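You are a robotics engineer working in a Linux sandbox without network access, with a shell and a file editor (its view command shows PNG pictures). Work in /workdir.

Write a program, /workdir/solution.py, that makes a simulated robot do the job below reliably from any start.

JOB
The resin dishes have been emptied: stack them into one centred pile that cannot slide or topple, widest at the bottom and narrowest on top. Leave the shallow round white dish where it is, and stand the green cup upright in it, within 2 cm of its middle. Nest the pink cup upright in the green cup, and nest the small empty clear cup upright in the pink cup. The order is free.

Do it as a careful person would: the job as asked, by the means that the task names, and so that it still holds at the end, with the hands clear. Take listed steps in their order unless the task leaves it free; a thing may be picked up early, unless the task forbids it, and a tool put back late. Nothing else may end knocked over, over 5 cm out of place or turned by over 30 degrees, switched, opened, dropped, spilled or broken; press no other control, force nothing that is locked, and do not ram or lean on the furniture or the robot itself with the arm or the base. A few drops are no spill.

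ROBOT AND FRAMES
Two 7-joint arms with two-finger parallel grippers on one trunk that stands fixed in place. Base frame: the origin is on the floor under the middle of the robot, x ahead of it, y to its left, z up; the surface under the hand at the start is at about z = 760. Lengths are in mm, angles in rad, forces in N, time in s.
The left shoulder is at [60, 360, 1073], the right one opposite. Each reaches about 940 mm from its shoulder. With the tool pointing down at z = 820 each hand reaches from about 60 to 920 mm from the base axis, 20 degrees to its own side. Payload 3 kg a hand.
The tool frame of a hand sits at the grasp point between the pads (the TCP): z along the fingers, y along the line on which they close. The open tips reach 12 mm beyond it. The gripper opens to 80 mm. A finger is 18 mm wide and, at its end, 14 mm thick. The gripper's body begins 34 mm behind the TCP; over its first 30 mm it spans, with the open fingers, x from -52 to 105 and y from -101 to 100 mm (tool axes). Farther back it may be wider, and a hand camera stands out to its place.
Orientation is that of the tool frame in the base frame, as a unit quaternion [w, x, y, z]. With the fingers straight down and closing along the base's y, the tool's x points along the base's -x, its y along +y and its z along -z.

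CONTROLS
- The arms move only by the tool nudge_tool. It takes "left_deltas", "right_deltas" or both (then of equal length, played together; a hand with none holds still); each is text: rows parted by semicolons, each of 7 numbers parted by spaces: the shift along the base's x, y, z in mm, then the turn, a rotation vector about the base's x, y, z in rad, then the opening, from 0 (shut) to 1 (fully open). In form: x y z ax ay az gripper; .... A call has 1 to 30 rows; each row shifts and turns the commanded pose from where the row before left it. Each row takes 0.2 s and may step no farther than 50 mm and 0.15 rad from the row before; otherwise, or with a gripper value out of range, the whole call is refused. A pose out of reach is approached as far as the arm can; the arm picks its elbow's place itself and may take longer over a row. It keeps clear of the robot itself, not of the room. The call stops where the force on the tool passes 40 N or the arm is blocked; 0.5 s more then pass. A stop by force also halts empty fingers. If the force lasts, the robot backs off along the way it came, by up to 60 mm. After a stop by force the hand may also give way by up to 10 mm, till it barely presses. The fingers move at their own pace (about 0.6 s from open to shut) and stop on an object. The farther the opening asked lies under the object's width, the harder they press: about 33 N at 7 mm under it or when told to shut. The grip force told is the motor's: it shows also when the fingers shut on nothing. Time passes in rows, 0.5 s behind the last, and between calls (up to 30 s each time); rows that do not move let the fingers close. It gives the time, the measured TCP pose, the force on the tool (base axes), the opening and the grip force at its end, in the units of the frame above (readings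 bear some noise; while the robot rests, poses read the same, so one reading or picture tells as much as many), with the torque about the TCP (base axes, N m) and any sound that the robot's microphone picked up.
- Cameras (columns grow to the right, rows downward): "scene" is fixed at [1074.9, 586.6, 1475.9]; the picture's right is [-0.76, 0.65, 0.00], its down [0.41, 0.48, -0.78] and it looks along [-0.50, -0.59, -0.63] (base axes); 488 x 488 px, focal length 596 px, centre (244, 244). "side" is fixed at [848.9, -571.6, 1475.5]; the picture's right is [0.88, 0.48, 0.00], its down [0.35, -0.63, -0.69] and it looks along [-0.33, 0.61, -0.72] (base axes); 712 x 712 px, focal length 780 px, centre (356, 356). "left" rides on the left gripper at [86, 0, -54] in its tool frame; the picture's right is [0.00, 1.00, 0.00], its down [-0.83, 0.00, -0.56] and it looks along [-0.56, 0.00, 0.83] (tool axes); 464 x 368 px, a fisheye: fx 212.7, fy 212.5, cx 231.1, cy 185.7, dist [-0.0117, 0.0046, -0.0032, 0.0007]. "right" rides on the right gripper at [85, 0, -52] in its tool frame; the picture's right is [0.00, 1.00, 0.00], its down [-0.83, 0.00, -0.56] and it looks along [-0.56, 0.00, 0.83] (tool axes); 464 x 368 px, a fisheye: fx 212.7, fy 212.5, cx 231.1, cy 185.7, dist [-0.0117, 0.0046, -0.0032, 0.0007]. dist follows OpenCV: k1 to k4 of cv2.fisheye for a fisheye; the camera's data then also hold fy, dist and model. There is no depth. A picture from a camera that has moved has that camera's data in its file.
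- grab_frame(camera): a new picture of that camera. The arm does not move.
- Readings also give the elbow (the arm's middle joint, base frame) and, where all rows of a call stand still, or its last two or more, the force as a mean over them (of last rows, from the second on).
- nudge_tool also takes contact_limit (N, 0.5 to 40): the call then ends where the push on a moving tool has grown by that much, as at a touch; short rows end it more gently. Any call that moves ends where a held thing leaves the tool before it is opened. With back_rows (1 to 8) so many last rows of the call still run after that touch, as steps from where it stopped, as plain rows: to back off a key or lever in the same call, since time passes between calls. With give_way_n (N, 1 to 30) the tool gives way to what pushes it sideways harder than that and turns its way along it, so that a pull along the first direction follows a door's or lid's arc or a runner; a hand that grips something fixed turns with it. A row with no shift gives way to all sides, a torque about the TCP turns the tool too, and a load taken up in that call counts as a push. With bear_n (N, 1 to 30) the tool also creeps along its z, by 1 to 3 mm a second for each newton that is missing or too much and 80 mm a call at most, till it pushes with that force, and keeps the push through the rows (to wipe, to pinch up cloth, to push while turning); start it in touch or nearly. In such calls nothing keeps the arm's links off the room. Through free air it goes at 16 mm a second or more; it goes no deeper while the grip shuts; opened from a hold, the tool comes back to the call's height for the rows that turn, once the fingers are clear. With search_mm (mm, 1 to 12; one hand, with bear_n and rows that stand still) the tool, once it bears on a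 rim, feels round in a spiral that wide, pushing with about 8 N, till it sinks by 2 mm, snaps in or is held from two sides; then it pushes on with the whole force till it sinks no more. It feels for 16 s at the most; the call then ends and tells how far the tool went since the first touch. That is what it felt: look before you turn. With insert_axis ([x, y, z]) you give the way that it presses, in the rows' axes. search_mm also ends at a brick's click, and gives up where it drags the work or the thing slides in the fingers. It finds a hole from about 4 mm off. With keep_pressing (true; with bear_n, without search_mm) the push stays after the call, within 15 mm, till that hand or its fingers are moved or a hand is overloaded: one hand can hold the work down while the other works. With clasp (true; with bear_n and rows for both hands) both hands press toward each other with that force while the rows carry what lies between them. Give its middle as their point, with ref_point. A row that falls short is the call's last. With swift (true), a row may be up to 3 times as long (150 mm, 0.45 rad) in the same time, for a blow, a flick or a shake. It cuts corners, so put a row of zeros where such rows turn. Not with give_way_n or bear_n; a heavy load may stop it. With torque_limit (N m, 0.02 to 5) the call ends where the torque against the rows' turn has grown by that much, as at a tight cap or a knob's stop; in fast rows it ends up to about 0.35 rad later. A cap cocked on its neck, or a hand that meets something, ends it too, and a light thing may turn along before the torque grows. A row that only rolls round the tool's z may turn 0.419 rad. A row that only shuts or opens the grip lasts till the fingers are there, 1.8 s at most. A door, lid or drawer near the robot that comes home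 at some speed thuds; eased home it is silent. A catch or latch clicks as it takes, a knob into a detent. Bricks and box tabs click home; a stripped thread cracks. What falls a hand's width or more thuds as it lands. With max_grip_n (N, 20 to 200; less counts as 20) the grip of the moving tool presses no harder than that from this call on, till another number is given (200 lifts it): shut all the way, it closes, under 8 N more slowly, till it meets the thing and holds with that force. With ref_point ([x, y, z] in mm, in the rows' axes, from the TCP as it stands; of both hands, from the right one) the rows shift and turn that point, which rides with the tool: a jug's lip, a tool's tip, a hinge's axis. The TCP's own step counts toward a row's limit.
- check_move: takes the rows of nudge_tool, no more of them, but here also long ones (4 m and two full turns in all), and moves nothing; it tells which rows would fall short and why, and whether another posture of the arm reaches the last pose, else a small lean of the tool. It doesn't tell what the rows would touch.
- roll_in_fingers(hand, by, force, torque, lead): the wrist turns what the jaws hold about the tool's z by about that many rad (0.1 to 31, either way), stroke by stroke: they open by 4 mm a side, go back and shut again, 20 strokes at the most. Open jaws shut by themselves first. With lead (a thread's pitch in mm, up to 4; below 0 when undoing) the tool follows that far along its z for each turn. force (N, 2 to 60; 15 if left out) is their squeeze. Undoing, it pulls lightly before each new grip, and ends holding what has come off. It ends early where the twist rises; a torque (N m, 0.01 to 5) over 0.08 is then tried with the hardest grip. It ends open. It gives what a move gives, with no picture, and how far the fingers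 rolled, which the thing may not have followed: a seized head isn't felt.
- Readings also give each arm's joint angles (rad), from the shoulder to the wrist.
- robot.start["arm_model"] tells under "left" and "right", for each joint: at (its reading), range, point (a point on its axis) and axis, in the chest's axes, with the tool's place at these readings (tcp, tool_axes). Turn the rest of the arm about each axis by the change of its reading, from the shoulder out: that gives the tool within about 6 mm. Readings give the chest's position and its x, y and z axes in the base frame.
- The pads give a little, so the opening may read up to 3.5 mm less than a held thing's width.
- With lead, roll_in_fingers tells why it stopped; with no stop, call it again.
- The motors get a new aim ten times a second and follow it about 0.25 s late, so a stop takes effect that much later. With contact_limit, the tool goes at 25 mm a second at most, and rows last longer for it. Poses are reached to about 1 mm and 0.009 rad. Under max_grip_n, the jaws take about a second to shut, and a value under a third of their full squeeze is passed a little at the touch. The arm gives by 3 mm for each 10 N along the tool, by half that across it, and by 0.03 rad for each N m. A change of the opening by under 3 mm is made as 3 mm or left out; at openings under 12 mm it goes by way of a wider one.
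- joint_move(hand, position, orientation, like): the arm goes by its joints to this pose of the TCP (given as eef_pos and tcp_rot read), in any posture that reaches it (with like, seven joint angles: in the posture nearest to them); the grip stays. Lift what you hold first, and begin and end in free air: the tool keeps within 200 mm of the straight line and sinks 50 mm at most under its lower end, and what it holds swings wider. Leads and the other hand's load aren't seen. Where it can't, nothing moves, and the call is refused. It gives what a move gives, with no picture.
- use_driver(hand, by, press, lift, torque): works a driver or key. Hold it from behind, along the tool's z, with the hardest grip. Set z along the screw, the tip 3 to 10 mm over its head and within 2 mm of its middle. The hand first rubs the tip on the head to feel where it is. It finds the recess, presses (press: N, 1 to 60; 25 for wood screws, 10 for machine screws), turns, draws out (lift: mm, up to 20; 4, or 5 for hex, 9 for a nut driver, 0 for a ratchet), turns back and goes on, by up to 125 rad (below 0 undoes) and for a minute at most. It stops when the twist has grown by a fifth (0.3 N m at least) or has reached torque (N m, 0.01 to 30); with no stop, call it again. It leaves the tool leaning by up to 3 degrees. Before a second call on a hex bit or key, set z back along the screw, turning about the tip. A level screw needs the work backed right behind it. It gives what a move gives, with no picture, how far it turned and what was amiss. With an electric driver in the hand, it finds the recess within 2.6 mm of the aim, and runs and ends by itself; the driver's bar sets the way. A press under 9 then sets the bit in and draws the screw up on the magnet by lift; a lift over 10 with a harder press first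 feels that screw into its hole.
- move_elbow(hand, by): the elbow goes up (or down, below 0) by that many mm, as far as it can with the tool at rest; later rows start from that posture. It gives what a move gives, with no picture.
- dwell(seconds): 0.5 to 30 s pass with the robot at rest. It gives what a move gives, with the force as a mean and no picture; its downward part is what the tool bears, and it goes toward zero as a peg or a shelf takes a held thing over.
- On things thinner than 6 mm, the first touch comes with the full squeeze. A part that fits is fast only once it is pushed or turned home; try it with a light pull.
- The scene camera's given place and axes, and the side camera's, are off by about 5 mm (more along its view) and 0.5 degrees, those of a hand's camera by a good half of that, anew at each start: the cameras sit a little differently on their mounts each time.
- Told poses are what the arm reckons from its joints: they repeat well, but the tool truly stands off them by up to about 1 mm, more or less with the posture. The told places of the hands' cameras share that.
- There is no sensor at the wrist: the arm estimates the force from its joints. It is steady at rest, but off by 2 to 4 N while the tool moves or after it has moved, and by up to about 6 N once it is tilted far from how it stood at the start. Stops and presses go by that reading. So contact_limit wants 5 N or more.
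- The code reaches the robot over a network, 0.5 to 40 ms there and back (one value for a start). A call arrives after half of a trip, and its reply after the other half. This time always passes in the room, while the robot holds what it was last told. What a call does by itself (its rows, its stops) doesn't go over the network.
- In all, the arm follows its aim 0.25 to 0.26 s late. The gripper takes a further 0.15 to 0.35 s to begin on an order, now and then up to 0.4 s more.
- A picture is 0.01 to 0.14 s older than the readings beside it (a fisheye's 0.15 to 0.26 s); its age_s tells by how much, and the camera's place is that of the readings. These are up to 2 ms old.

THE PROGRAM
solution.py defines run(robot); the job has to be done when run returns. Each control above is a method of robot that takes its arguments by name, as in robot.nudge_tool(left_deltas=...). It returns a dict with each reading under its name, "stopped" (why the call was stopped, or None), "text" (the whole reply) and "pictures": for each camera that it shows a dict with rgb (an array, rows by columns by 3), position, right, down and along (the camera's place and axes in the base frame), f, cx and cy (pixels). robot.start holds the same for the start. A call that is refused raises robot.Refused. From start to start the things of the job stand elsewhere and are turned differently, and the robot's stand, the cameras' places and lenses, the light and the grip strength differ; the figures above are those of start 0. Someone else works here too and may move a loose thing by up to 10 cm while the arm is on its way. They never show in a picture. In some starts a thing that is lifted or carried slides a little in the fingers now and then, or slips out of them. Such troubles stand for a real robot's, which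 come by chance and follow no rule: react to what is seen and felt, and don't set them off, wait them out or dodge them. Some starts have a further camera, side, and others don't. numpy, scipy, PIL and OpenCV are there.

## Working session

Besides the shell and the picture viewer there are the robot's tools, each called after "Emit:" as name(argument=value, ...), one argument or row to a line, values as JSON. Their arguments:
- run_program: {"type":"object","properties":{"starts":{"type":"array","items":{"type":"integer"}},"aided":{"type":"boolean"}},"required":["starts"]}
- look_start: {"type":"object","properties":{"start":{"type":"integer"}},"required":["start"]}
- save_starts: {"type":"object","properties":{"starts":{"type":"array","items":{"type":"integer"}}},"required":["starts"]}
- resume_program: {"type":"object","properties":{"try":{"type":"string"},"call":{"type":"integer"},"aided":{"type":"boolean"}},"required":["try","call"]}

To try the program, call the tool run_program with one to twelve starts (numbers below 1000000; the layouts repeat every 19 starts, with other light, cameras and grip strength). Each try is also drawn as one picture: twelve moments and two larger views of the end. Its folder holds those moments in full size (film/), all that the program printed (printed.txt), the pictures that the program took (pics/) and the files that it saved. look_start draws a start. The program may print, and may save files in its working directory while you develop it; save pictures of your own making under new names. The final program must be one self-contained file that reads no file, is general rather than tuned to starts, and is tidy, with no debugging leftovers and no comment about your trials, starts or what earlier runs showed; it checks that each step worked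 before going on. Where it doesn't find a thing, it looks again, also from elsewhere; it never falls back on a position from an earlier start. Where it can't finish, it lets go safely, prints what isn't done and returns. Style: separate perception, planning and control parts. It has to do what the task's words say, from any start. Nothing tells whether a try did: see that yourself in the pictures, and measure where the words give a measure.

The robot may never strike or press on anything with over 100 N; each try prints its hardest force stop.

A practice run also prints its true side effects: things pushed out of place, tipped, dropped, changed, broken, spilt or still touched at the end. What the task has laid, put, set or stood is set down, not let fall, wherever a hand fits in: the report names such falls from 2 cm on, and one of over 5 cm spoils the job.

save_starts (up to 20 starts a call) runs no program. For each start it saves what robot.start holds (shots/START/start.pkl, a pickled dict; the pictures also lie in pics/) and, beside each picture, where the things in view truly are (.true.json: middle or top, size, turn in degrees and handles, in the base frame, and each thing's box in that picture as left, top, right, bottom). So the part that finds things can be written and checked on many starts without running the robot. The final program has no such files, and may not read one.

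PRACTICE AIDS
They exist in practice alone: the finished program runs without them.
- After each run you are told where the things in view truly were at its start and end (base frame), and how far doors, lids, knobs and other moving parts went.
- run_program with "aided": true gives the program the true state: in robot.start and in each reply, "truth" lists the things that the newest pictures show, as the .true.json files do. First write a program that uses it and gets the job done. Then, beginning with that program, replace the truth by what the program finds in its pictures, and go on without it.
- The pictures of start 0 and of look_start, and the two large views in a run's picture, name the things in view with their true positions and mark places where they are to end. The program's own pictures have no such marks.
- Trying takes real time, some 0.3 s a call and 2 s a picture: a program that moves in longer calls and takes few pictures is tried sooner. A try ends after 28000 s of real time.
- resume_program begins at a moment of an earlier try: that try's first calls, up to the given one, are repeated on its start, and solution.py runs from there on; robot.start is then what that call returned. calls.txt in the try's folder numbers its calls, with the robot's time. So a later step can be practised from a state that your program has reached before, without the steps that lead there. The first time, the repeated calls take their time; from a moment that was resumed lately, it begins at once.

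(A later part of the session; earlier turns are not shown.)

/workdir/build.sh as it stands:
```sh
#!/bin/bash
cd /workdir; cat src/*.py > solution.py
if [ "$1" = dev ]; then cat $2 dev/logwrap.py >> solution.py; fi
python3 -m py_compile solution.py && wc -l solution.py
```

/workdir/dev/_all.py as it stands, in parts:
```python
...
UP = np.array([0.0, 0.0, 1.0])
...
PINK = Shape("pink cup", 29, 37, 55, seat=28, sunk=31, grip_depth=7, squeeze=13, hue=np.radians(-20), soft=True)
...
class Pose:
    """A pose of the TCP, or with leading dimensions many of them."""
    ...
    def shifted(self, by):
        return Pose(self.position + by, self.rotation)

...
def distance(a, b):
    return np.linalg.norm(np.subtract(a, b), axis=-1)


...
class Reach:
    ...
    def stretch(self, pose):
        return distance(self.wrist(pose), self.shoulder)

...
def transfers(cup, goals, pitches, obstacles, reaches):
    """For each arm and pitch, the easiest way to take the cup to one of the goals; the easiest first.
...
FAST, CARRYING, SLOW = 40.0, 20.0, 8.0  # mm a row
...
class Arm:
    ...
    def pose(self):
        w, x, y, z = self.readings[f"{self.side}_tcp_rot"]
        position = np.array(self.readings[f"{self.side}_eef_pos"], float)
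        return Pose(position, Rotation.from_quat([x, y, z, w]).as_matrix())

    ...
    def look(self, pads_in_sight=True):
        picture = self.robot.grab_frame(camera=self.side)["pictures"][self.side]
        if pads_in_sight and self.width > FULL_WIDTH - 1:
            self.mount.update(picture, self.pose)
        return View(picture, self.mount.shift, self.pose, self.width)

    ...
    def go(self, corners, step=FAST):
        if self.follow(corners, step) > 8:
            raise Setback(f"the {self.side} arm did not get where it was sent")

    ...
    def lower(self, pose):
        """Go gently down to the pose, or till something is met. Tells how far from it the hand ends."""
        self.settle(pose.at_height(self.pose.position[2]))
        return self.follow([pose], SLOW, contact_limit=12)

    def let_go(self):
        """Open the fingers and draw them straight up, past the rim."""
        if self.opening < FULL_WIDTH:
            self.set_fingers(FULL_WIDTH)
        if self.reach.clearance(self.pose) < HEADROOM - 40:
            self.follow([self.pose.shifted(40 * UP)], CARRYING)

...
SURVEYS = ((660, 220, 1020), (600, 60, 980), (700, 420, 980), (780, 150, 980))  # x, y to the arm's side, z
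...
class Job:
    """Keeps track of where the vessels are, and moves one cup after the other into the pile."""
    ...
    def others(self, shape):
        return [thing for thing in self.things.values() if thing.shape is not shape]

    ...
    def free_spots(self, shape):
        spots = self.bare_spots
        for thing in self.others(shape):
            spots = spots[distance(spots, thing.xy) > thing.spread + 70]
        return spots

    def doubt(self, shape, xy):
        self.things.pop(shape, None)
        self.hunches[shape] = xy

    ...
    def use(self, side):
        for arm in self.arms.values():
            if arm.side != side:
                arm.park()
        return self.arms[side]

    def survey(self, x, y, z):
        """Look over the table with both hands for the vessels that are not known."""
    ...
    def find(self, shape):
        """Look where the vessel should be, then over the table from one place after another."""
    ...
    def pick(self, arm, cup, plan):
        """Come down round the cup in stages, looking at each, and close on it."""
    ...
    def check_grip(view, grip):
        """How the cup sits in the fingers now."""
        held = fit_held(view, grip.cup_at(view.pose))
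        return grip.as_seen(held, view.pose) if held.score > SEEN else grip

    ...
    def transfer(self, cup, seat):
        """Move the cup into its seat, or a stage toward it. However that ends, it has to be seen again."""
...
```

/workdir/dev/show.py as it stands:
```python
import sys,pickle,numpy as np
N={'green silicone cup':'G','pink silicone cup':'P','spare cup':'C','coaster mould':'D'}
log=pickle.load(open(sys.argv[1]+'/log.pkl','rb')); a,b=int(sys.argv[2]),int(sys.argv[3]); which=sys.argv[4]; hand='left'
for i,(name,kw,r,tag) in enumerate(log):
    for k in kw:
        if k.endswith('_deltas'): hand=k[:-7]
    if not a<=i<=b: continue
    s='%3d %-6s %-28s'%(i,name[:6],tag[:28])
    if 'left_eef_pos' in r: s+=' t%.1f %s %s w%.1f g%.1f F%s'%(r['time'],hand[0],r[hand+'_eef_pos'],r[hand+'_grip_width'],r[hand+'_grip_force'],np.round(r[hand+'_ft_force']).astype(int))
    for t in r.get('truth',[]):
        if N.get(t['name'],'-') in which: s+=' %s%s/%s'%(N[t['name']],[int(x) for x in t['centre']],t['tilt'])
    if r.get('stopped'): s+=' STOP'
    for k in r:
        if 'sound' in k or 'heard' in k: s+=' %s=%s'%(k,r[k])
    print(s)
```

View /tmp/m.png

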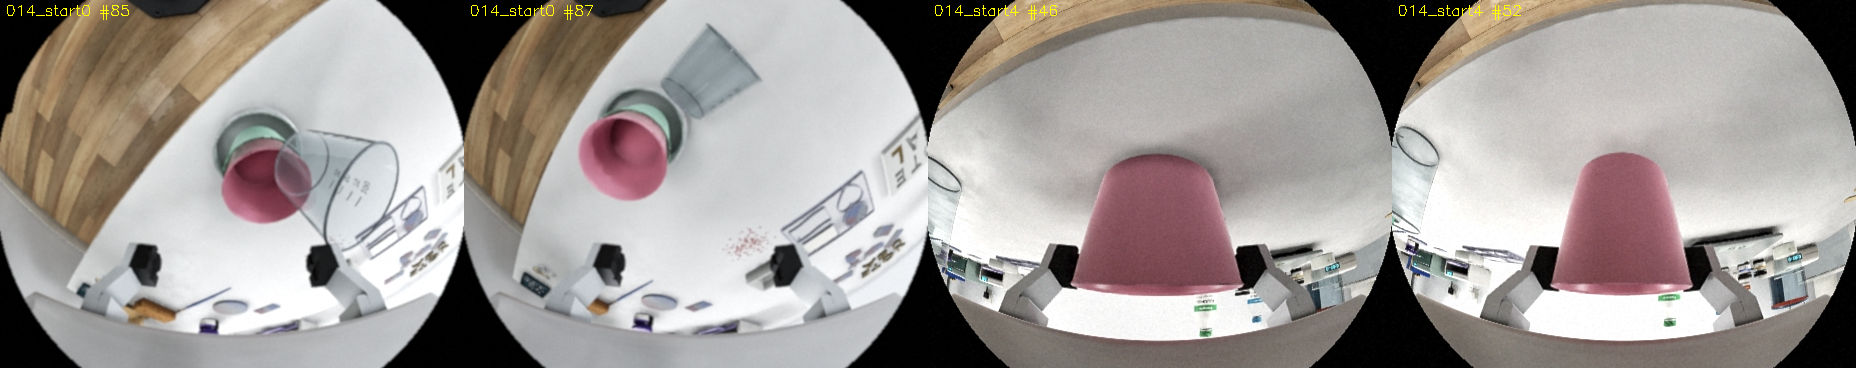

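```bash
cd /workdir && python3 dev/show.py runs/014_start0 80 87 C | cut -c1-150; cat > dev/exp_carry.py <<'E'


# ---- development: carries the pink cup to and fro and counts the slips
def run(robot):
    job=Job(robot); job.survey(*SURVEYS[0]); shape=PINK; metres=0; slips=0; legs=0
    for attempt in range(5):
        if legs>=10 or not job.find(shape): break
        cup=job.things[shape]
        if cup.tilt>0.1:
            job.transfer(cup,None); continue
        plan=transfers(cup,{cup:0},(0.0,),job.others(shape),job.reaches)[0]
        plan=replace(plan,grip=replace(plan.grip,opening=OPENING)); arm=job.use(plan.side); job.doubt(shape,cup.xy)
        try:
            job.pick(arm,cup,plan); w,g=arm.width,arm.grip_force
            arm.go([arm.pose.shifted(28*UP)],CARRYING); home=arm.pose
            spots=job.free_spots(shape); ok=[s for s in spots if 100<distance(s,cup.xy)<220 and arm.reach.stretch(Pose(np.r_[s,home.position[2]],home.rotation))<695 and all(distance(cup.xy+t*(s-cup.xy),o.xy)>125 for o in job.others(shape) for t in (.25,.5,.75,1))]
            far=max(ok,key=lambda s:distance(s,cup.xy)); away=Pose(np.r_[far,home.position[2]],home.rotation)
            while legs<10:
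                legs+=1; arm.go([away,home],CARRYING); metres+=2*distance(far,cup.xy)/1000
                gr=job.check_grip(arm.look(),plan.grip); print('leg',legs,arm.width,arm.grip_force,gr.offset.round(1),round(gr.pitch,2))
            arm.lower(home.shifted(-27.5*UP))
        except Setback as s:
            print('Setback: %s in leg %d (w %.1f g %.1f)'%(s,legs,w,g)); slips+=1
        job.doubt(shape,arm.pose.position[:2]); arm.let_go()
    print('Done: opening %.0f width %.1f grip %.1f: %d slips in %.1f m'%(OPENING,w,g,slips,metres))
E
(cat dev/exp_carry.py; echo "OPENING=59.") > /tmp/y.py; ./build.sh dev /tmp/y.py
```

```text
 80 nudge_ follow<go<carry<aim<transfer t106.0 l [605.4, -61.8, 858.8] w63.9 g18.5 F[ 1  0 -2] C[607, -62, 829]/1
 81 nudge_ follow<go<carry<aim<transfer t108.6 l [591.5, -166.4, 914.2] w80.0 g0.0 F[ 1  0 -1] C[593, -156, 876]/3
 82 dwell  follow<go<carry<aim<transfer t110.1 l [591.6, -166.3, 914.3] w80.0 g0.2 F[ 1  0 -1] C[593, -156, 876]/3
 83 nudge_ set_fingers<let_go<transfer< t111.0 l [591.6, -166.3, 914.3] w80.0 g0.0 F[ 1  0 -1] C[593, -156, 876]/3
 84 nudge_ follow<go<travel<inspect<fin t112.3 l [560.3, -198.7, 930.3] w80.0 g0.0 F[ 0  1 -1] C[593, -138, 874]/22
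 85 grab_f look<inspect<find<advance<wo C[593, -138, 874]/22
 86 nudge_ follow<go<travel<inspect<fin t113.7 l [642.4, -153.0, 929.6] w80.0 g0.1 F[-1  0  0] C[595, -94, 791]/83
 87 grab_f look<inspect<find<advance<wo C[595, -94, 791]/83
1225 solution.py
```

Emit:
run_program(
  starts=[4,12,100,102,101],
  aided=true,
)

```text
start 4: the program ran to its end; ended at 109 s after 70 calls; force stops 0; side effects: none; picture: runs/015_start4/film.png
truly, at the start (base frame, mm): green silicone cup middle [570.0, -95.0, 788.0], turned -86.0 degrees; coaster mould middle [631.0, -240.0, 768.0], turned 74.0 degrees; pink silicone cup middle [593.0, 281.0, 788.0], turned -174.0 degrees; spare cup middle [545.0, 111.0, 793.0], turned -115.0 degrees
truly, at the end (base frame, mm): green silicone cup middle [570.0, -95.0, 788.0], turned -86.0 degrees; coaster mould middle [631.0, -240.0, 768.0], turned 74.0 degrees; pink silicone cup middle [682.0, 483.0, 788.0], turned -166.0 degrees; spare cup middle [545.0, 111.0, 793.0], turned -115.0 degrees; kitchen scale tare button middle [809.0, 365.0, 779.0], slid to -0.0 (shut 0.0, open 2.0); stir stick middle [698.0, 682.0, 761.0], turned -92.0 degrees; stir stick middle [634.0, 682.0, 761.0], turned -94.0 degrees; stir stick middle [666.0, 690.0, 761.0], turned -89.0 degrees; stir stick middle [730.0, 690.0, 761.0], turned -87.0 degrees; kitchen scale middle [895.0, 420.0, 769.0], turned -90.0 degrees; batch cup middle [965.0, 610.0, 798.0], turned -90.0 degrees; silver key clip middle [605.0, -661.0, 762.0], turned -90.0 degrees; letter mould left edge middle [893.0, 216.0, 765.0], turned to 0.0 degrees (shut 0.0, open 80.0); brass key clip middle [595.0, -706.0, 762.0], turned -90.0 degrees; lid middle [1075.0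, 534.0, 806.0], turned -85.0 degrees; lid middle [1075.0, 420.0, 806.0], turned -105.0 degrees
truly, parts that move: letter mould left edge turns from 0 (shut) to 80 (open) degrees: 0 at the start, 0 to 0 on the way, 0 at the end; letter mould right edge turns from 0 (shut) to 80 (open) degrees: 0 at the start, 0 to 0 on the way, 0 at the end; charm mould left edge turns from 0 (shut) to 80 (open) degrees: 0 at the start, 0 to 0 on the way, 0 at the end; kitchen scale tare button slides from 0 (shut) to 2 (open) mm: -0 at the start, -0 to -0 on the way, -0 at the end; charm mould right edge turns from 0 (shut) to 80 (open) degrees: -0 at the start, -0 to -0 on the way, -0 at the end; timer dial turns from 0 (shut) to 355 (open) degrees: 0 at the start, 0 to 0 on the way, 0 at the end
Setback: the cup slipped out of the fingers in leg 8 (w 60.4 g 7.2)
Done: opening 59 width 60.5 grip 6.6: 1 slips in 3.9 m

start 12: the program ran to its end; ended at 70 s after 51 calls; force stops 0; side effects: none; picture: runs/015_start12/film.png
truly, at the start (base frame, mm): green silicone cup middle [615.0, -314.0, 788.0], turned 51.0 degrees; coaster mould middle [606.0, -46.0, 768.0], turned -9.0 degrees; pink silicone cup middle [724.0, 82.0, 788.0], turned 173.0 degrees; spare cup middle [738.0, 276.0, 793.0], turned 144.0 degrees; charm mould right edge middle [945.0, -193.0, 762.0], turned to -0.0 degrees (shut 0.0, open 80.0); charm mould middle [945.0, -130.0, 764.0], turned -90.0 degrees
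truly, at the end (base frame, mm): green silicone cup middle [615.0, -314.0, 788.0], turned 51.0 degrees; coaster mould middle [606.0, -46.0, 768.0], turned -9.0 degrees; pink silicone cup middle [724.0, 83.0, 788.0], turned 174.0 degrees; spare cup middle [738.0, 276.0, 793.0], turned 144.0 degrees; resin l letter middle [919.0, 26.0, 766.0], turned -90.0 degrees; letter mould middle [945.0, 100.0, 765.0], turned -90.0 degrees; letter mould right edge middle [944.0, 32.0, 765.0], turned to 0.0 degrees (shut 0.0, open 80.0); letter mould left edge middle [943.0, 166.0, 765.0], turned to 0.0 degrees (shut 0.0, open 80.0); kitchen scale tare button middle [859.0, 315.0, 779.0], slid to -0.0 (shut 0.0, open 2.0); charm mould left edge middle [945.0, -68.0, 762.0], turned to 0.0 degrees (shut 0.0, open 80.0); round flag charm middle [972.0, -88.0, 765.0], turned -90.0 degrees; charm mould middle [945.0, -130.0, 764.0], turned -90.0 degrees; white resin blank middle [973.0, -168.0, 765.0], turned -90.0 degrees; charm mould right edge middle [945.0, -193.0, 762.0], turned to -0.0 degrees (shut 0.0, open 80.0); kitchen scale middle [945.0, 370.0, 769.0], turned -90.0 degrees; silver key clip middle [655.0, -711.0, 762.0], turned -90.0 degrees
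truly, parts that move: charm mould right edge turns from 0 (shut) to 80 (open) degrees: -0 at the start, -0 to -0 on the way, -0 at the end; kitchen scale tare button slides from 0 (shut) to 2 (open) mm: -0 at the start, -0 to -0 on the way, -0 at the end; letter mould left edge turns from 0 (shut) to 80 (open) degrees: 0 at the start, 0 to 0 on the way, 0 at the end; letter mould right edge turns from 0 (shut) to 80 (open) degrees: 0 at the start, 0 to 0 on the way, 0 at the end; charm mould left edge turns from 0 (shut) to 80 (open) degrees: 0 at the start, 0 to 0 on the way, 0 at the end
Done: opening 59 width 59.8 grip 7.8: 0 slips in 2.3 m

start 100: the program crashed; ended at 37 s after 26 calls; force stops 0; side effects: pink cup is still touched; picture: runs/015_start100/film.png
truly, at the start (base frame, mm): green silicone cup middle [695.0, -316.0, 788.0], turned -112.0 degrees; coaster mould middle [541.0, 5.0, 768.0], turned 26.0 degrees; pink silicone cup middle [505.0, 160.0, 788.0], turned 4.0 degrees; spare cup middle [646.0, 235.0, 793.0], turned -124.0 degrees; kitchen scale tare button middle [759.0, 315.0, 779.0], slid to -0.0 (shut 0.0, open 2.0)
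truly, at the end (base frame, mm): green silicone cup middle [695.0, -316.0, 788.0], turned -112.0 degrees; coaster mould middle [541.0, 5.0, 768.0], turned 26.0 degrees; pink silicone cup middle [505.0, 159.0, 815.0], turned 4.0 degrees; spare cup middle [646.0, 235.0, 793.0], turned -124.0 degrees; kitchen scale tare button middle [759.0, 315.0, 779.0], slid to -0.0 (shut 0.0, open 2.0); resin l letter middle [819.0, 27.0, 766.0], turned -90.0 degrees; stir stick middle [648.0, 632.0, 761.0], turned -92.0 degrees; letter mould left edge middle [843.0, 166.0, 765.0], turned to 0.0 degrees (shut 0.0, open 80.0); letter mould middle [845.0, 100.0, 765.0], turned -90.0 degrees; stir stick middle [680.0, 640.0, 761.0], turned -87.0 degrees; letter mould right edge middle [844.0, 32.0, 765.0], turned to 0.0 degrees (shut 0.0, open 80.0); kitchen scale middle [845.0, 370.0, 769.0], turned -90.0 degrees; charm mould left edge middle [845.0, -68.0, 762.0], turned to 0.0 degrees (shut 0.0, open 80.0); round flag charm middle [872.0, -88.0, 765.0], turned -90.0 degrees
truly, parts that move: kitchen scale tare button slides from 0 (shut) to 2 (open) mm: -0 at the start, -0 to -0 on the way, -0 at the end; letter mould left edge turns from 0 (shut) to 80 (open) degrees: 0 at the start, 0 to 0 on the way, 0 at the end; letter mould right edge turns from 0 (shut) to 80 (open) degrees: 0 at the start, 0 to 0 on the way, 0 at the end; charm mould left edge turns from 0 (shut) to 80 (open) degrees: 0 at the start, 0 to 0 on the way, 0 at the end; charm mould right edge turns from 0 (shut) to 80 (open) degrees: -0 at the start, -0 to -0 on the way, -0 at the end; timer dial turns from 0 (shut) to 355 (open) degrees: 0 at the start, 0 to 0 on the way, 0 at the end
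Traceback (most recent call last):
  File "solution.py", line 1218, in run
    _inner_run(w)
    ~~~~~~~~~~^^^
  File "solution.py", line 1158, in run
    far=max(ok,key=lambda s:distance(s,cup.xy)); away=Pose(np.r_[far,home.position[2]],home.rotation)
ValueError: max() iterable argument is empty

start 102: the program ran to its end; ended at 181 s after 125 calls; force stops 0; side effects: none; picture: runs/015_start102/film.png
truly, at the start (base frame, mm): green silicone cup middle [574.0, -517.0, 788.0], turned -81.0 degrees; coaster mould middle [583.0, -237.0, 768.0], turned -125.0 degrees; pink silicone cup middle [610.0, 30.0, 788.0], turned -165.0 degrees; spare cup middle [593.0, 150.0, 793.0], turned -82.0 degrees; resin l letter middle [819.0, 27.0, 766.0], turned -90.0 degrees; letter mould right edge middle [844.0, 32.0, 765.0], turned to 0.0 degrees (shut 0.0, open 80.0); letter mould middle [845.0, 100.0, 765.0], turned -90.0 degrees; charm mould left edge middle [845.0, -68.0, 762.0], turned to 0.0 degrees (shut 0.0, open 80.0); letter mould left edge middle [843.0, 166.0, 765.0], turned to 0.0 degrees (shut 0.0, open 80.0)
truly, at the end (base frame, mm): green silicone cup middle [574.0, -517.0, 788.0], turned -81.0 degrees; coaster mould middle [583.0, -237.0, 768.0], turned -125.0 degrees; pink silicone cup middle [692.0, -90.0, 788.0], turned -7.0 degrees; spare cup middle [593.0, 150.0, 793.0], turned -82.0 degrees; charm mould middle [845.0, -130.0, 764.0], turned -90.0 degrees; charm mould right edge middle [845.0, -193.0, 762.0], turned to -0.0 degrees (shut 0.0, open 80.0); charm mould left edge middle [845.0, -68.0, 762.0], turned to 0.0 degrees (shut 0.0, open 80.0); white resin blank middle [873.0, -168.0, 765.0], turned -90.0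 degrees; round flag charm middle [872.0, -88.0, 765.0], turned -90.0 degrees; resin l letter middle [819.0, 27.0, 766.0], turned -90.0 degrees; block mould middle [880.0, -285.0, 773.0], turned -86.0 degrees; letter mould right edge middle [844.0, 32.0, 765.0], turned to 0.0 degrees (shut 0.0, open 80.0); letter mould middle [845.0, 100.0, 765.0], turned -90.0 degrees; stir stick middle [584.0, 632.0, 761.0], turned -94.0 degrees; stir stick middle [616.0, 640.0, 761.0], turned -89.0 degrees; timer dial middle [515.0, 740.0, 808.0], turned to 0.0 degrees (shut 0.0, open 355.0)
truly, parts that move: letter mould right edge turns from 0 (shut) to 80 (open) degrees: 0 at the start, 0 to 0 on the way, 0 at the end; charm mould left edge turns from 0 (shut) to 80 (open) degrees: 0 at the start, 0 to 0 on the way, 0 at the end; letter mould left edge turns from 0 (shut) to 80 (open) degrees: 0 at the start, 0 to 0 on the way, 0 at the end; kitchen scale tare button slides from 0 (shut) to 2 (open) mm: -0 at the start, -0 to -0 on the way, -0 at the end; charm mould right edge turns from 0 (shut) to 80 (open) degrees: -0 at the start, -0 to -0 on the way, -0 at the end; timer dial turns from 0 (shut) to 355 (open) degrees: 0 at the start, 0 to 0 on the way, 0 at the end
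Setback: the cup slipped out of the fingers in leg 1 (w 60.4 g 8.6)
Setback: the cup slipped out of the fingers in leg 5 (w 60.0 g 7.4)
Setback: the cup slipped out of the fingers in leg 6 (w 60.0 g 7.6)
Setback: the cup slipped out of the fingers in leg 7 (w 60.4 g 8.5)
Done: opening 59 width 60.4 grip 8.5: 4 slips in 1.0 m

start 101: the program crashed; ended at 18 s after 13 calls; force stops 0; side effects: none; picture: runs/015_start101/film.png
truly, at the start (base frame, mm): green silicone cup middle [593.0, -255.0, 788.0], turned -105.0 degrees; coaster mould middle [615.0, -101.0, 768.0], turned -76.0 degrees; pink silicone cup middle [803.0, -15.0, 788.0], turned 17.0 degrees; spare cup middle [601.0, 262.0, 793.0], turned 73.0 degrees; silver key clip middle [655.0, -611.0, 762.0], turned -90.0 degrees
truly, at the end (base frame, mm): green silicone cup middle [593.0, -255.0, 788.0], turned -105.0 degrees; coaster mould middle [615.0, -101.0, 768.0], turned -76.0 degrees; pink silicone cup middle [803.0, -15.0, 788.0], turned 17.0 degrees; spare cup middle [601.0, 262.0, 793.0], turned 73.0 degrees; charm mould right edge middle [945.0, -93.0, 762.0], turned to -0.0 degrees (shut 0.0, open 80.0); charm mould middle [945.0, -30.0, 764.0], turned -90.0 degrees; white resin blank middle [973.0, -68.0, 765.0], turned -90.0 degrees; charm mould left edge middle [945.0, 32.0, 762.0], turned to 0.0 degrees (shut 0.0, open 80.0); round flag charm middle [972.0, 12.0, 765.0], turned -90.0 degrees; block mould middle [980.0, -185.0, 773.0], turned -86.0 degrees; resin l letter middle [919.0, 127.0, 766.0], turned -90.0 degrees; letter mould right edge middle [944.0, 132.0, 765.0], turned to 0.0 degrees (shut 0.0, open 80.0); letter mould middle [945.0, 200.0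, 765.0], turned -90.0 degrees; heart charm middle [1126.0, -30.0, 762.0], turned -50.0 degrees; ragged flag charm middle [1115.0, 66.0, 762.0], turned -142.0 degrees; letter mould left edge middle [943.0, 266.0, 765.0], turned to 0.0 degrees (shut 0.0, open 80.0)
truly, parts that move: kitchen scale tare button slides from 0 (shut) to 2 (open) mm: -0 at the start, -0 to -0 on the way, -0 at the end; letter mould left edge turns from 0 (shut) to 80 (open) degrees: 0 at the start, 0 to 0 on the way, 0 at the end; letter mould right edge turns from 0 (shut) to 80 (open) degrees: 0 at the start, 0 to 0 on the way, 0 at the end; charm mould left edge turns from 0 (shut) to 80 (open) degrees: 0 at the start, 0 to 0 on the way, 0 at the end; charm mould right edge turns from 0 (shut) to 80 (open) degrees: -0 at the start, -0 to -0 on the way, -0 at the end; timer dial turns from 0 (shut) to 355 (open) degrees: 0 at the start, 0 to 0 on the way, 0 at the end
Traceback (most recent call last):
  File "solution.py", line 1218, in run
    _inner_run(w)
    ~~~~~~~~~~^^^
  File "solution.py", line 1152, in run
    plan=transfers(cup,{cup:0},(0.0,),job.others(shape),job.reaches)[0]
         ~~~~~~~~~~~~~~~~~~~~~~~~~~~~~~~~~~~~~~~~~~~~~~~~~~~~~~~~~~~^^^
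IndexError: list index out of range
```

```bash
cd /workdir; cat build.sh; cat dev/exp_carry.py; wc -l src/*.py; cat src/a_things.py
```

```text
#!/bin/bash
cd /workdir; cat src/*.py > solution.py
if [ "$1" = dev ]; then cat $2 dev/logwrap.py >> solution.py; fi
python3 -m py_compile solution.py && wc -l solution.py


# ---- development: carries the pink cup to and fro and counts the slips
def run(robot):
    job=Job(robot); job.survey(*SURVEYS[0]); shape=PINK; metres=0; slips=0; legs=0
    for attempt in range(5):
        if legs>=10 or not job.find(shape): break
        cup=job.things[shape]
        if cup.tilt>0.1:
            job.transfer(cup,None); continue
        plan=transfers(cup,{cup:0},(0.0,),job.others(shape),job.reaches)[0]
        plan=replace(plan,grip=replace(plan.grip,opening=OPENING)); arm=job.use(plan.side); job.doubt(shape,cup.xy)
        try:
            job.pick(arm,cup,plan); w,g=arm.width,arm.grip_force
            arm.go([arm.pose.shifted(28*UP)],CARRYING); home=arm.pose
            spots=job.free_spots(shape); ok=[s for s in spots if 100<distance(s,cup.xy)<220 and arm.reach.stretch(Pose(np.r_[s,home.position[2]],home.rotation))<695 and all(distance(cup.xy+t*(s-cup.xy),o.xy)>125 for o in job.others(shape) for t in (.25,.5,.75,1))]
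            far=max(ok,key=lambda s:distance(s,cup.xy)); away=Pose(np.r_[far,home.position[2]],home.rotation)
            while legs<10:
                legs+=1; arm.go([away,home],CARRYING); metres+=2*distance(far,cup.xy)/1000
                gr=job.check_grip(arm.look(),plan.grip); print('leg',legs,arm.width,arm.grip_force,gr.offset.round(1),round(gr.pitch,2))
            arm.lower(home.shifted(-27.5*UP))
        except Setback as s:
            print('Setback: %s in leg %d (w %.1f g %.1f)'%(s,legs,w,g)); slips+=1
        job.doubt(shape,arm.pose.position[:2]); arm.let_go()
    print('Done: opening %.0f width %.1f grip %.1f: %d slips in %.1f m'%(OPENING,w,g,slips,metres))
  187 src/a_things.py
  332 src/b_perception.py
  224 src/c_planning.py
  133 src/d_control.py
  265 src/e_job.py
 1141 total
"""Stack the resin dishes: green cup in the white dish, pink cup in the green, clear cup in the pink.

Parts: the things and their geometry, perception (outlines fitted to the hand cameras' pictures),
planning (grips, routes and viewpoints), control (arm moves) and the job that ties them together.
Lengths are in mm, angles in rad, forces in N, all in the robot's base frame.
"""
import copy
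import itertools
from dataclasses import dataclass, replace

import cv2
import numpy as np
from scipy.spatial.transform import Rotation

# ======================================================================================
# Things and geometry
# ======================================================================================

TABLE_Z = 760.0
UP = np.array([0.0, 0.0, 1.0])
WORK_AREA = np.array([[400.0, -640.0], [920.0, 640.0]])


@dataclass(frozen=True)
class Shape:
    """A round vessel with a straight wall."""

    name: str
    foot_radius: float
    rim_radius: float
    height: float
    seat: float = 0.0  # how far its foot is over the table in the finished pile
    sunk: float = 0.0  # how much of its height is then inside the vessel below
    grip_depth: float = 0.0  # how far under its rim the TCP takes it
    squeeze: float = 0.0  # how far under its width the fingers are sent
    hue: float | None = None  # None for white or clear
    clear: bool = False
    soft: bool = False

    def radius(self, height):
        return self.foot_radius + self.taper * height

    @property
    def taper(self):
        return (self.rim_radius - self.foot_radius) / self.height

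    @property
    def lying_tilt(self):
        return np.pi / 2 - np.arctan(self.taper)

    def extent(self, tilt, above_centre=0.0):
        """How far the vessel, at this tilt, reaches down from a point on its axis."""
        across, along = np.abs(np.sin(tilt)), np.cos(tilt)
        return np.maximum(self.foot_radius * across + (above_centre + self.height / 2) * along,
                          self.rim_radius * across + (above_centre - self.height / 2) * along)


DISH = Shape("white dish", 50, 50, 17)
DISH_LIP_RADIUS, DISH_FLOOR_RADIUS, DISH_FLOOR = 47.0, 45.5, 4.0
GREEN = Shape("green cup", 29, 37, 55, seat=4, sunk=13, grip_depth=8, squeeze=13, hue=np.radians(150), soft=True)
PINK = Shape("pink cup", 29, 37, 55, seat=28, sunk=31, grip_depth=7, squeeze=13, hue=np.radians(-20), soft=True)
CLEAR = Shape("clear cup", 25.5, 33.5, 65, seat=34, sunk=49, grip_depth=3, squeeze=7, clear=True)
PILE = (DISH, GREEN, PINK, CLEAR)
BELOW = dict(zip(PILE[1:], PILE))


@dataclass(frozen=True, eq=False)
class Thing:
    """A vessel at a place. The axis runs from foot to rim; the score tells how well it was seen."""

    shape: Shape
    centre: np.ndarray
    axis: np.ndarray
    score: float = 0.0

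    @classmethod
    def standing(cls, shape, xy, raised=0.0):
        return cls(shape, np.r_[xy, TABLE_Z + raised + shape.height / 2], UP)

    @classmethod
    def lying(cls, shape, xy, heading):
        return cls(shape, np.r_[xy, TABLE_Z + shape.extent(shape.lying_tilt)], direction(heading, shape.lying_tilt))

    @property
    def xy(self):
        return self.centre[:2]

    @property
    def tilt(self):
        return np.arccos(np.clip(self.axis[2], -1, 1))

    @property
    def foot(self):
        return self.centre - self.axis * self.shape.height / 2

    @property
    def rim(self):
        return self._placed(ring(self.shape.rim_radius - 0.5, self.shape.height, 36))

    @property
    def top(self):
        return self.hull()[:, 2].max()

    @property
    def spread(self):
        """The radius of the patch of table that it covers."""
        return distance(self.hull()[:, :2], self.xy).max()

    def holds(self, cup):
        """Whether the cup stands upright, centred and all the way down in this vessel."""
        rise = cup.foot[2] - self.foot[2] - (cup.shape.seat - self.shape.seat)
        return distance(cup.xy, self.xy) < 8 and abs(rise) < 7 and max(cup.tilt, self.tilt) < 0.12

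    def hull(self, margin=0.0):
        """Points round the foot, the waist and the rim."""
        shape = self.shape
        return self._placed(np.vstack([ring(shape.radius(h) + margin, h, 16)
                                       for h in (-margin, shape.height / 2, shape.height + margin)]))

    def _placed(self, points):
        return self.foot + points @ frames_along(self.axis[None])[0].T


@dataclass(frozen=True, eq=False)
class Pose:
    """A pose of the TCP, or with leading dimensions many of them."""

    position: np.ndarray
    rotation: np.ndarray

    @property
    def yaw(self):
        """The heading of the side of the hand that faces away from its camera."""
        return np.arctan2(-self.rotation[..., 0, 1], self.rotation[..., 1, 1])

    def shifted(self, by):
        return Pose(self.position + by, self.rotation)

    def at_height(self, z):
        return self.shifted((z - self.position[..., 2:]) * UP)

    def to_base(self, points):
        return self.position[..., None, :] + points @ np.swapaxes(self.rotation, -1, -2)

    def to_tool(self, points):
        return (points - self.position[..., None, :]) @ self.rotation

    def gap(self, other):
        """How far apart two poses are, a turn counted as the way of a point 150 mm out."""
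        turn = Rotation.from_matrix(self.rotation @ other.rotation.T).magnitude()
        return distance(self.position, other.position) + 150 * turn


def ring(radius, height, count):
    angles = np.linspace(0, 2 * np.pi, count + 1)
    return np.stack([radius * np.cos(angles), radius * np.sin(angles), np.full(count + 1, height)], -1)


def direction(heading, tilt):
    """Unit vectors that lean from the vertical by tilt, toward heading."""
    heading, tilt = np.broadcast_arrays(heading, tilt)
    return np.stack([np.sin(tilt) * np.cos(heading), np.sin(tilt) * np.sin(heading), np.cos(tilt)], -1)


def frames_along(axes):
    """For each axis, a rotation whose z is that axis and whose y is level."""
    heading = np.arctan2(axes[:, 1], axes[:, 0])
    y = direction(heading + np.pi / 2, np.pi / 2)
    return np.stack([np.cross(y, axes), y, axes], -1)


def wrapped(angle):
    return (angle + np.pi) % (2 * np.pi) - np.pi


def unit(vectors):
    return vectors / np.linalg.norm(vectors, axis=-1, keepdims=True)


def grid(*ranges):
    return np.stack(np.meshgrid(*ranges, indexing="ij"), -1).reshape(-1, len(ranges))


def distance(a, b):
    return np.linalg.norm(np.subtract(a, b), axis=-1)
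```

```bash
cd /workdir; cat src/d_control.py src/e_job.py
```

```text
# ======================================================================================
# Control
# ======================================================================================

FULL_WIDTH = 80.0
FAST, CARRYING, SLOW = 40.0, 20.0, 8.0  # mm a row


class Setback(Exception):
    """A step did not work; the job looks again and goes on."""


class Arm:
    """Moves one arm, works its fingers and takes its camera's pictures."""

    def __init__(self, robot, side):
        self.robot, self.side = robot, side
        self.reach, self.mount = Reach(side), Mount()
        self.readings = robot.start
        self.opening = FULL_WIDTH
        self.parked = False
        if side in robot.start["pictures"]:
            self.mount.update(robot.start["pictures"][side], self.pose)

    @property
    def pose(self):
        w, x, y, z = self.readings[f"{self.side}_tcp_rot"]
        position = np.array(self.readings[f"{self.side}_eef_pos"], float)
        return Pose(position, Rotation.from_quat([x, y, z, w]).as_matrix())

    @property
    def width(self):
        return self.readings[f"{self.side}_grip_width"]

    @property
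    def grip_force(self):
        return self.readings[f"{self.side}_grip_force"]

    @property
    def holding(self):
        return self.opening < FULL_WIDTH and self.grip_force > 1.5

    def look(self, pads_in_sight=True):
        picture = self.robot.grab_frame(camera=self.side)["pictures"][self.side]
        if pads_in_sight and self.width > FULL_WIDTH - 1:
            self.mount.update(picture, self.pose)
        return View(picture, self.mount.shift, self.pose, self.width)

    def _rows(self, poses):
        rows = [np.r_[end.position - start.position, Rotation.from_matrix(end.rotation @ start.rotation.T).as_rotvec(),
                      self.opening / FULL_WIDTH] for start, end in itertools.pairwise([self.pose] + poses)]
        return {f"{self.side}_deltas": "; ".join(" ".join(f"{value:.4f}" for value in row) for row in rows)}

    def _nudge(self, poses, **options):
        try:
            self.readings = self.robot.nudge_tool(**self._rows(poses), **options)
        except self.robot.Refused as refusal:
            raise Setback(f"a move was refused ({refusal})") from refusal

    def can_follow(self, corners):
        poses = self.reach.steps([self.pose] + corners, step=200, angle=0.8)
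        try:
            return "short" not in self.robot.check_move(**self._rows(poses))["text"]
        except self.robot.Refused:
            return False

    def follow(self, corners, step, **options):
        """Go through the poses. Tells how far from the last the hand ends; raises Setback if it loses a cup."""
        loaded, self.parked = self.holding, False
        ahead = self.reach.steps([self.pose] + corners, step)
        while ahead:
            poses = self.reach.steps([self.pose] + ahead[:24], step + 2, angle=0.14)[:29]
            self._nudge(poses + poses[-1:], **options)
            stopped = self.readings["stopped"]
            if loaded and (stopped or not self.holding):
                self.readings = self.robot.dwell(seconds=1.0)
            if loaded and not self.holding:
                raise Setback("the cup slipped out of the fingers")
            if stopped and "left the tool" not in stopped:
                break
            done = 1 + np.argmin([self.pose.gap(pose) for pose in ahead[:24]]) if stopped else 24
            ahead = ahead[done:]
        return self.pose.gap(corners[-1])

    def go(self, corners, step=FAST):
        if self.follow(corners, step) > 8:
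            raise Setback(f"the {self.side} arm did not get where it was sent")

    def settle(self, pose):
        """Take out what a longer move has left of an error."""
        for _ in range(2):
            if self.pose.gap(pose) > 1.0:
                self.go([pose], SLOW)

    def way_to(self, pose):
        """The way for the empty hand: up, across at a safe height, and down."""
        return [max(end, self.reach.overhead(end), key=lambda p: p.position[2]) for end in (self.pose, pose)] + [pose]

    def travel(self, pose):
        corners = self.way_to(pose)
        self.go([end for start, end in itertools.pairwise([self.pose] + corners) if start.gap(end) > 1] or [pose])

    def set_fingers(self, opening):
        self.opening = opening
        self._nudge([self.pose] * 2, max_grip_n=20)

    def take_hold(self, opening):
        """Close on a cup and wait till its wall has given and the grip is steady. Tells whether it is held."""
        self.set_fingers(opening)
        grips = []
        while len(grips) < 3 or len(grips) < 10 and np.ptp(grips[-3:], axis=0).max() > 2:
            self.readings = self.robot.dwell(seconds=0.5)
            grips.append((2 * self.width, self.grip_force))
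        return self.holding

    def lower(self, pose):
        """Go gently down to the pose, or till something is met. Tells how far from it the hand ends."""
        self.settle(pose.at_height(self.pose.position[2]))
        return self.follow([pose], SLOW, contact_limit=12)

    def let_go(self):
        """Open the fingers and draw them straight up, past the rim."""
        if self.opening < FULL_WIDTH:
            self.set_fingers(FULL_WIDTH)
        if self.reach.clearance(self.pose) < HEADROOM - 40:
            self.follow([self.pose.shifted(40 * UP)], CARRYING)

    def park(self):
        if not self.parked:
            self.travel(upright_pose([480, 480 * self.reach.sign], TABLE_Z + 260))
            self.parked = True


# ======================================================================================
# The job
# ======================================================================================

SURVEYS = ((660, 220, 1020), (600, 60, 980), (700, 420, 980), (780, 150, 980))  # x, y to the arm's side, z
NEARBY = 130.0  # how far a thing is sought round the place where it was
SEARCH_ORDER = (GREEN, PINK, CLEAR, DISH)  # the plainest to see come first
MOST_ROUNDS = 40


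class Job:
    """Keeps track of where the vessels are, and moves one cup after the other into the pile."""

    def __init__(self, robot):
        self.arms = {side: Arm(robot, side) for side in ("left", "right")}
        self.reaches = {side: arm.reach for side, arm in self.arms.items()}
        self.things = {}  # shape -> the vessel as last seen
        self.hunches = {}  # shape -> where to look first for a vessel that has to be seen again
        self.bare_spots = np.empty((0, 2))

    # ---- what is known

    def others(self, shape):
        return [thing for thing in self.things.values() if thing.shape is not shape]

    def nested(self, shape):
        below = BELOW[shape]
        return shape in self.things and below in self.things and self.things[below].holds(self.things[shape])

    def undone(self):
        return [cup for cup in PILE[1:] if not self.nested(cup)]

    def free_spots(self, shape):
        spots = self.bare_spots
        for thing in self.others(shape):
            spots = spots[distance(spots, thing.xy) > thing.spread + 70]
        return spots

    def doubt(self, shape, xy):
        self.things.pop(shape, None)
        self.hunches[shape] = xy

    # ---- looking

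    def use(self, side):
        for arm in self.arms.values():
            if arm.side != side:
                arm.park()
        return self.arms[side]

    def survey(self, x, y, z):
        """Look over the table with both hands for the vessels that are not known."""
        views = []
        for arm in self.arms.values():
            if y < 200:
                self.use(arm.side)
            arm.travel(upright_pose([x, y * arm.reach.sign], z))
            views.append(arm.look())
        spots = grid(*(np.arange(*span, 40.0) for span in WORK_AREA.T))
        bare = np.any([view.shows_bare_table(spots, 55) for view in views], axis=0)
        self.bare_spots = np.unique(np.vstack([self.bare_spots, spots[bare]]), axis=0)
        for shape in SEARCH_ORDER:
            if shape not in self.things and (thing := locate(views, shape, WORK_AREA, self.things, hasty=True)):
                self.things[shape] = thing

    def inspect(self, shape, xy):
        """Look closely, from two sides, for the vessel near a spot, and, if it tops the pile, for the dish
        under it. Tells whether the vessel is there."""
        arm = self.use(min(self.arms.values(), key=lambda a: distance(a.reach.shoulder[:2], xy) + 200 * a.parked).side)
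        views = []
        for ahead, aside in ((0, -45), (50, 45)):
            arm.travel(arm.reach.viewpoint(xy, ahead, aside * arm.reach.sign))
            views.append(arm.look())
        self.update(views, shape, xy)
        if shape is not DISH and self.nested(shape):
            self.update(views, DISH, xy)
        return shape in self.things

    def update(self, views, shape, xy):
        self.things.pop(shape, None)
        if thing := locate(views, shape, around(xy, NEARBY), self.things):
            self.things[shape] = thing

    def find(self, shape):
        """Look where the vessel should be, then over the table from one place after another."""
        if shape in self.hunches and self.inspect(shape, self.hunches.pop(shape)):
            return True
        for place in SURVEYS:
            self.survey(*place)
            if shape in self.things and self.inspect(shape, self.things[shape].xy):
                return True
        return False

    # ---- moving a cup

    def choose_transfer(self, cup, seat):
        for plan in plan_transfers(cup, seat, self.others(cup.shape), self.free_spots(cup.shape), self.reaches):
            arm = self.use(plan.side)
            pick, place = plan.grip.pose_for(cup, plan.pick_yaw), plan.grip.pose_for(plan.goal, plan.place_yaw)
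            if arm.can_follow(arm.way_to(pick) + [pick.shifted(50 * UP), place.shifted(70 * UP), place]):
                return plan
        raise Setback(f"neither arm can move the {cup.shape.name}")

    def confirm(self, cup, views):
        """The cup as these views show it, if it is still about where it was."""
        seen = refit(views, cup, self.others(cup.shape))
        if seen is None:
            raise Setback(f"the {cup.shape.name} is not where it was")
        return seen

    def pick(self, arm, cup, plan):
        """Come down round the cup in stages, looking at each, and close on it."""
        arm.travel(arm.reach.overhead(plan.grip.pose_for(cup, plan.pick_yaw)))
        cup = self.confirm(cup, [high := arm.look()])
        pose = plan.grip.pose_for(cup, plan.pick_yaw)
        arm.go([pose.at_height(cup.top + 30)], CARRYING)
        cup = self.confirm(cup, [high, arm.look()])
        if arm.lower(plan.grip.pose_for(cup, plan.pick_yaw)) > 5:
            raise Setback(f"the fingers met something on the way down to the {cup.shape.name}")
        between = fit_held(arm.look(pads_in_sight=False), cup)
        if between.score < GLIMPSED or distance(between.centre, cup.centre) > 8:
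            raise Setback(f"the {cup.shape.name} is not between the fingers")
        if not arm.take_hold(plan.grip.opening):
            raise Setback(f"the fingers did not take hold of the {cup.shape.name}")

    @staticmethod
    def check_grip(view, grip):
        """How the cup sits in the fingers now."""
        held = fit_held(view, grip.cup_at(view.pose))
        return grip.as_seen(held, view.pose) if held.score > SEEN else grip

    def carry(self, arm, grip, goal):
        """Take the held cup to over the goal. Returns the yaw at which it is to be set down."""
        obstacles = self.others(grip.shape)
        yaw, effort = arm.reach.best_yaw(grip, goal, obstacles)
        if not np.isfinite(effort):
            raise Setback(f"the place for the {grip.shape.name} is out of reach")
        end = grip.pose_for(goal, yaw)
        arm.go(carry_route(arm.reach, arm.pose, end, grip, obstacles, self.free_spots(grip.shape)), CARRYING)
        return yaw

    def sight_support(self, arm, view, grip):
        """The vessel that the held cup goes into. If the cup may be hiding it, look from beside it."""
        support, start = self.things[BELOW[grip.shape]], arm.pose
        for ahead in (None, 70, -70):
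            if ahead:
                aside = start.shifted(direction(start.yaw, np.pi / 2) * ahead + 15 * UP)
                if arm.reach.stretch(aside) > Reach.LONGEST:
                    continue
                arm.go([aside], CARRYING)
                view = arm.look()
            hidden = [grip.cup_at(view.pose)] + ([] if support.shape.hue else self.others(support.shape))
            seen = fit_standing([view.without(hidden)], support.shape, around(support.xy, NEARBY), seated=True)
            if seen.score > SEEN or seen.score > GLIMPSED and distance(seen.xy, support.xy) < 6:
                return seen
        self.doubt(support.shape, support.xy)
        raise Setback(f"the {support.shape.name} is not where it was")

    def aim(self, arm, grip, goal):
        """Bring the held cup over the vessel it goes into, until a picture shows both where they should be."""
        for _ in range(4):
            yaw = self.carry(arm, grip, goal)
            view = arm.look()
            grip = self.check_grip(view, grip)
            support = self.sight_support(arm, view, grip)
            moved = distance(support.xy, self.things[support.shape].xy)
            self.things[support.shape] = support
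            if moved > 8:
                for lower in PILE[:PILE.index(support.shape)]:
                    self.things[lower] = Thing.standing(lower, support.xy, lower.seat)
            goal = Thing.standing(grip.shape, support.xy, grip.shape.seat)
            if distance(grip.cup_at(arm.pose).xy, goal.xy) < 12:
                return grip, grip.pose_for(goal, yaw)
        raise Setback(f"the {grip.shape.name} could not be lined up")

    def put_aside(self, arm, grip):
        """Lower the held cup onto the nearest free spot in reach or, failing that, onto what is under it."""
        spots, obstacles = self.free_spots(grip.shape), self.others(grip.shape)
        spots = spots[np.argsort(distance(spots, arm.pose.position[:2]))]
        goals = [Thing.standing(grip.shape, spot) for spot in spots]
        goals += [Thing.lying(grip.shape, spot, heading) for spot in spots for heading in YAWS[::9]]
        goal = next((goal for goal in goals if np.isfinite(arm.reach.best_yaw(grip, goal, obstacles)[1])), None)
        try:
            if goal:
                self.carry(arm, grip, goal)
        finally:
            if arm.holding:
                arm.lower(arm.pose.shifted(UP * (TABLE_Z - grip.cup_at(arm.pose).hull()[:, 2].min())))

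    def transfer(self, cup, seat):
        """Move the cup into its seat, or a stage toward it. However that ends, it has to be seen again."""
        self.doubt(cup.shape, cup.xy)
        plan = self.choose_transfer(cup, seat)
        arm, grip = self.use(plan.side), plan.grip
        try:
            self.pick(arm, cup, plan)
            arm.go([arm.pose.at_height(carry_height(arm.reach, arm.pose, grip, self.others(cup.shape)))], CARRYING)
            grip = self.check_grip(arm.look(), grip)
            if plan.goal is seat:
                grip, pose = self.aim(arm, grip, seat)
            else:
                yaw = self.carry(arm, grip, plan.goal)
                grip = self.check_grip(arm.look(), grip)
                pose = grip.pose_for(plan.goal, yaw)
            if arm.lower(pose.shifted(0.5 * UP)) > 12:
                raise Setback(f"the {cup.shape.name} met something on its way down")
        except Setback:
            if arm.holding:
                self.put_aside(arm, grip)
            raise
        finally:
            if arm.opening < FULL_WIDTH:
                self.doubt(cup.shape, grip.cup_at(arm.pose).xy)
            arm.let_go()

    # ---- the whole

    def advance(self):
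        """Do the next thing that the pile needs. Tells whether there is more to try."""
        if self.hunches:
            self.find(min(self.hunches, key=SEARCH_ORDER.index))
            return True
        if not self.undone():
            return False
        shape = self.undone()[0]
        below = BELOW[shape]
        for needed in (below, shape):
            if needed not in self.things:
                return self.find(needed)
        inside = [cup for cup in PILE[PILE.index(shape) + 1:]
                  if cup in self.things and distance(self.things[cup].xy, self.things[shape].xy) < 40]
        if inside:
            self.transfer(self.things[inside[-1]], None)
        else:
            self.transfer(self.things[shape], Thing.standing(shape, self.things[below].xy, shape.seat))
        return True

    def work(self):
        self.survey(*SURVEYS[0])
        if DISH in self.things:
            self.doubt(DISH, self.things[DISH].xy)
        for _ in range(MOST_ROUNDS):
            try:
                if not self.advance():
                    break
            except Setback as setback:
                print(f"Setback: {setback}.")

    def finish(self):
        for arm in self.arms.values():
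            arm.let_go()
            arm.park()


def run(robot):
    job = Job(robot)
    for step in (job.work, job.finish):
        try:
            step()
        except (Setback, robot.Refused) as trouble:
            print(f"Stopped: {trouble}.")
    for cup in job.undone():
        print(f"Not done: the {cup.name} is not nested in the {BELOW[cup].name}.")
    if not job.undone():
        print("Done: the green, pink and clear cups are nested in the white dish.")
```

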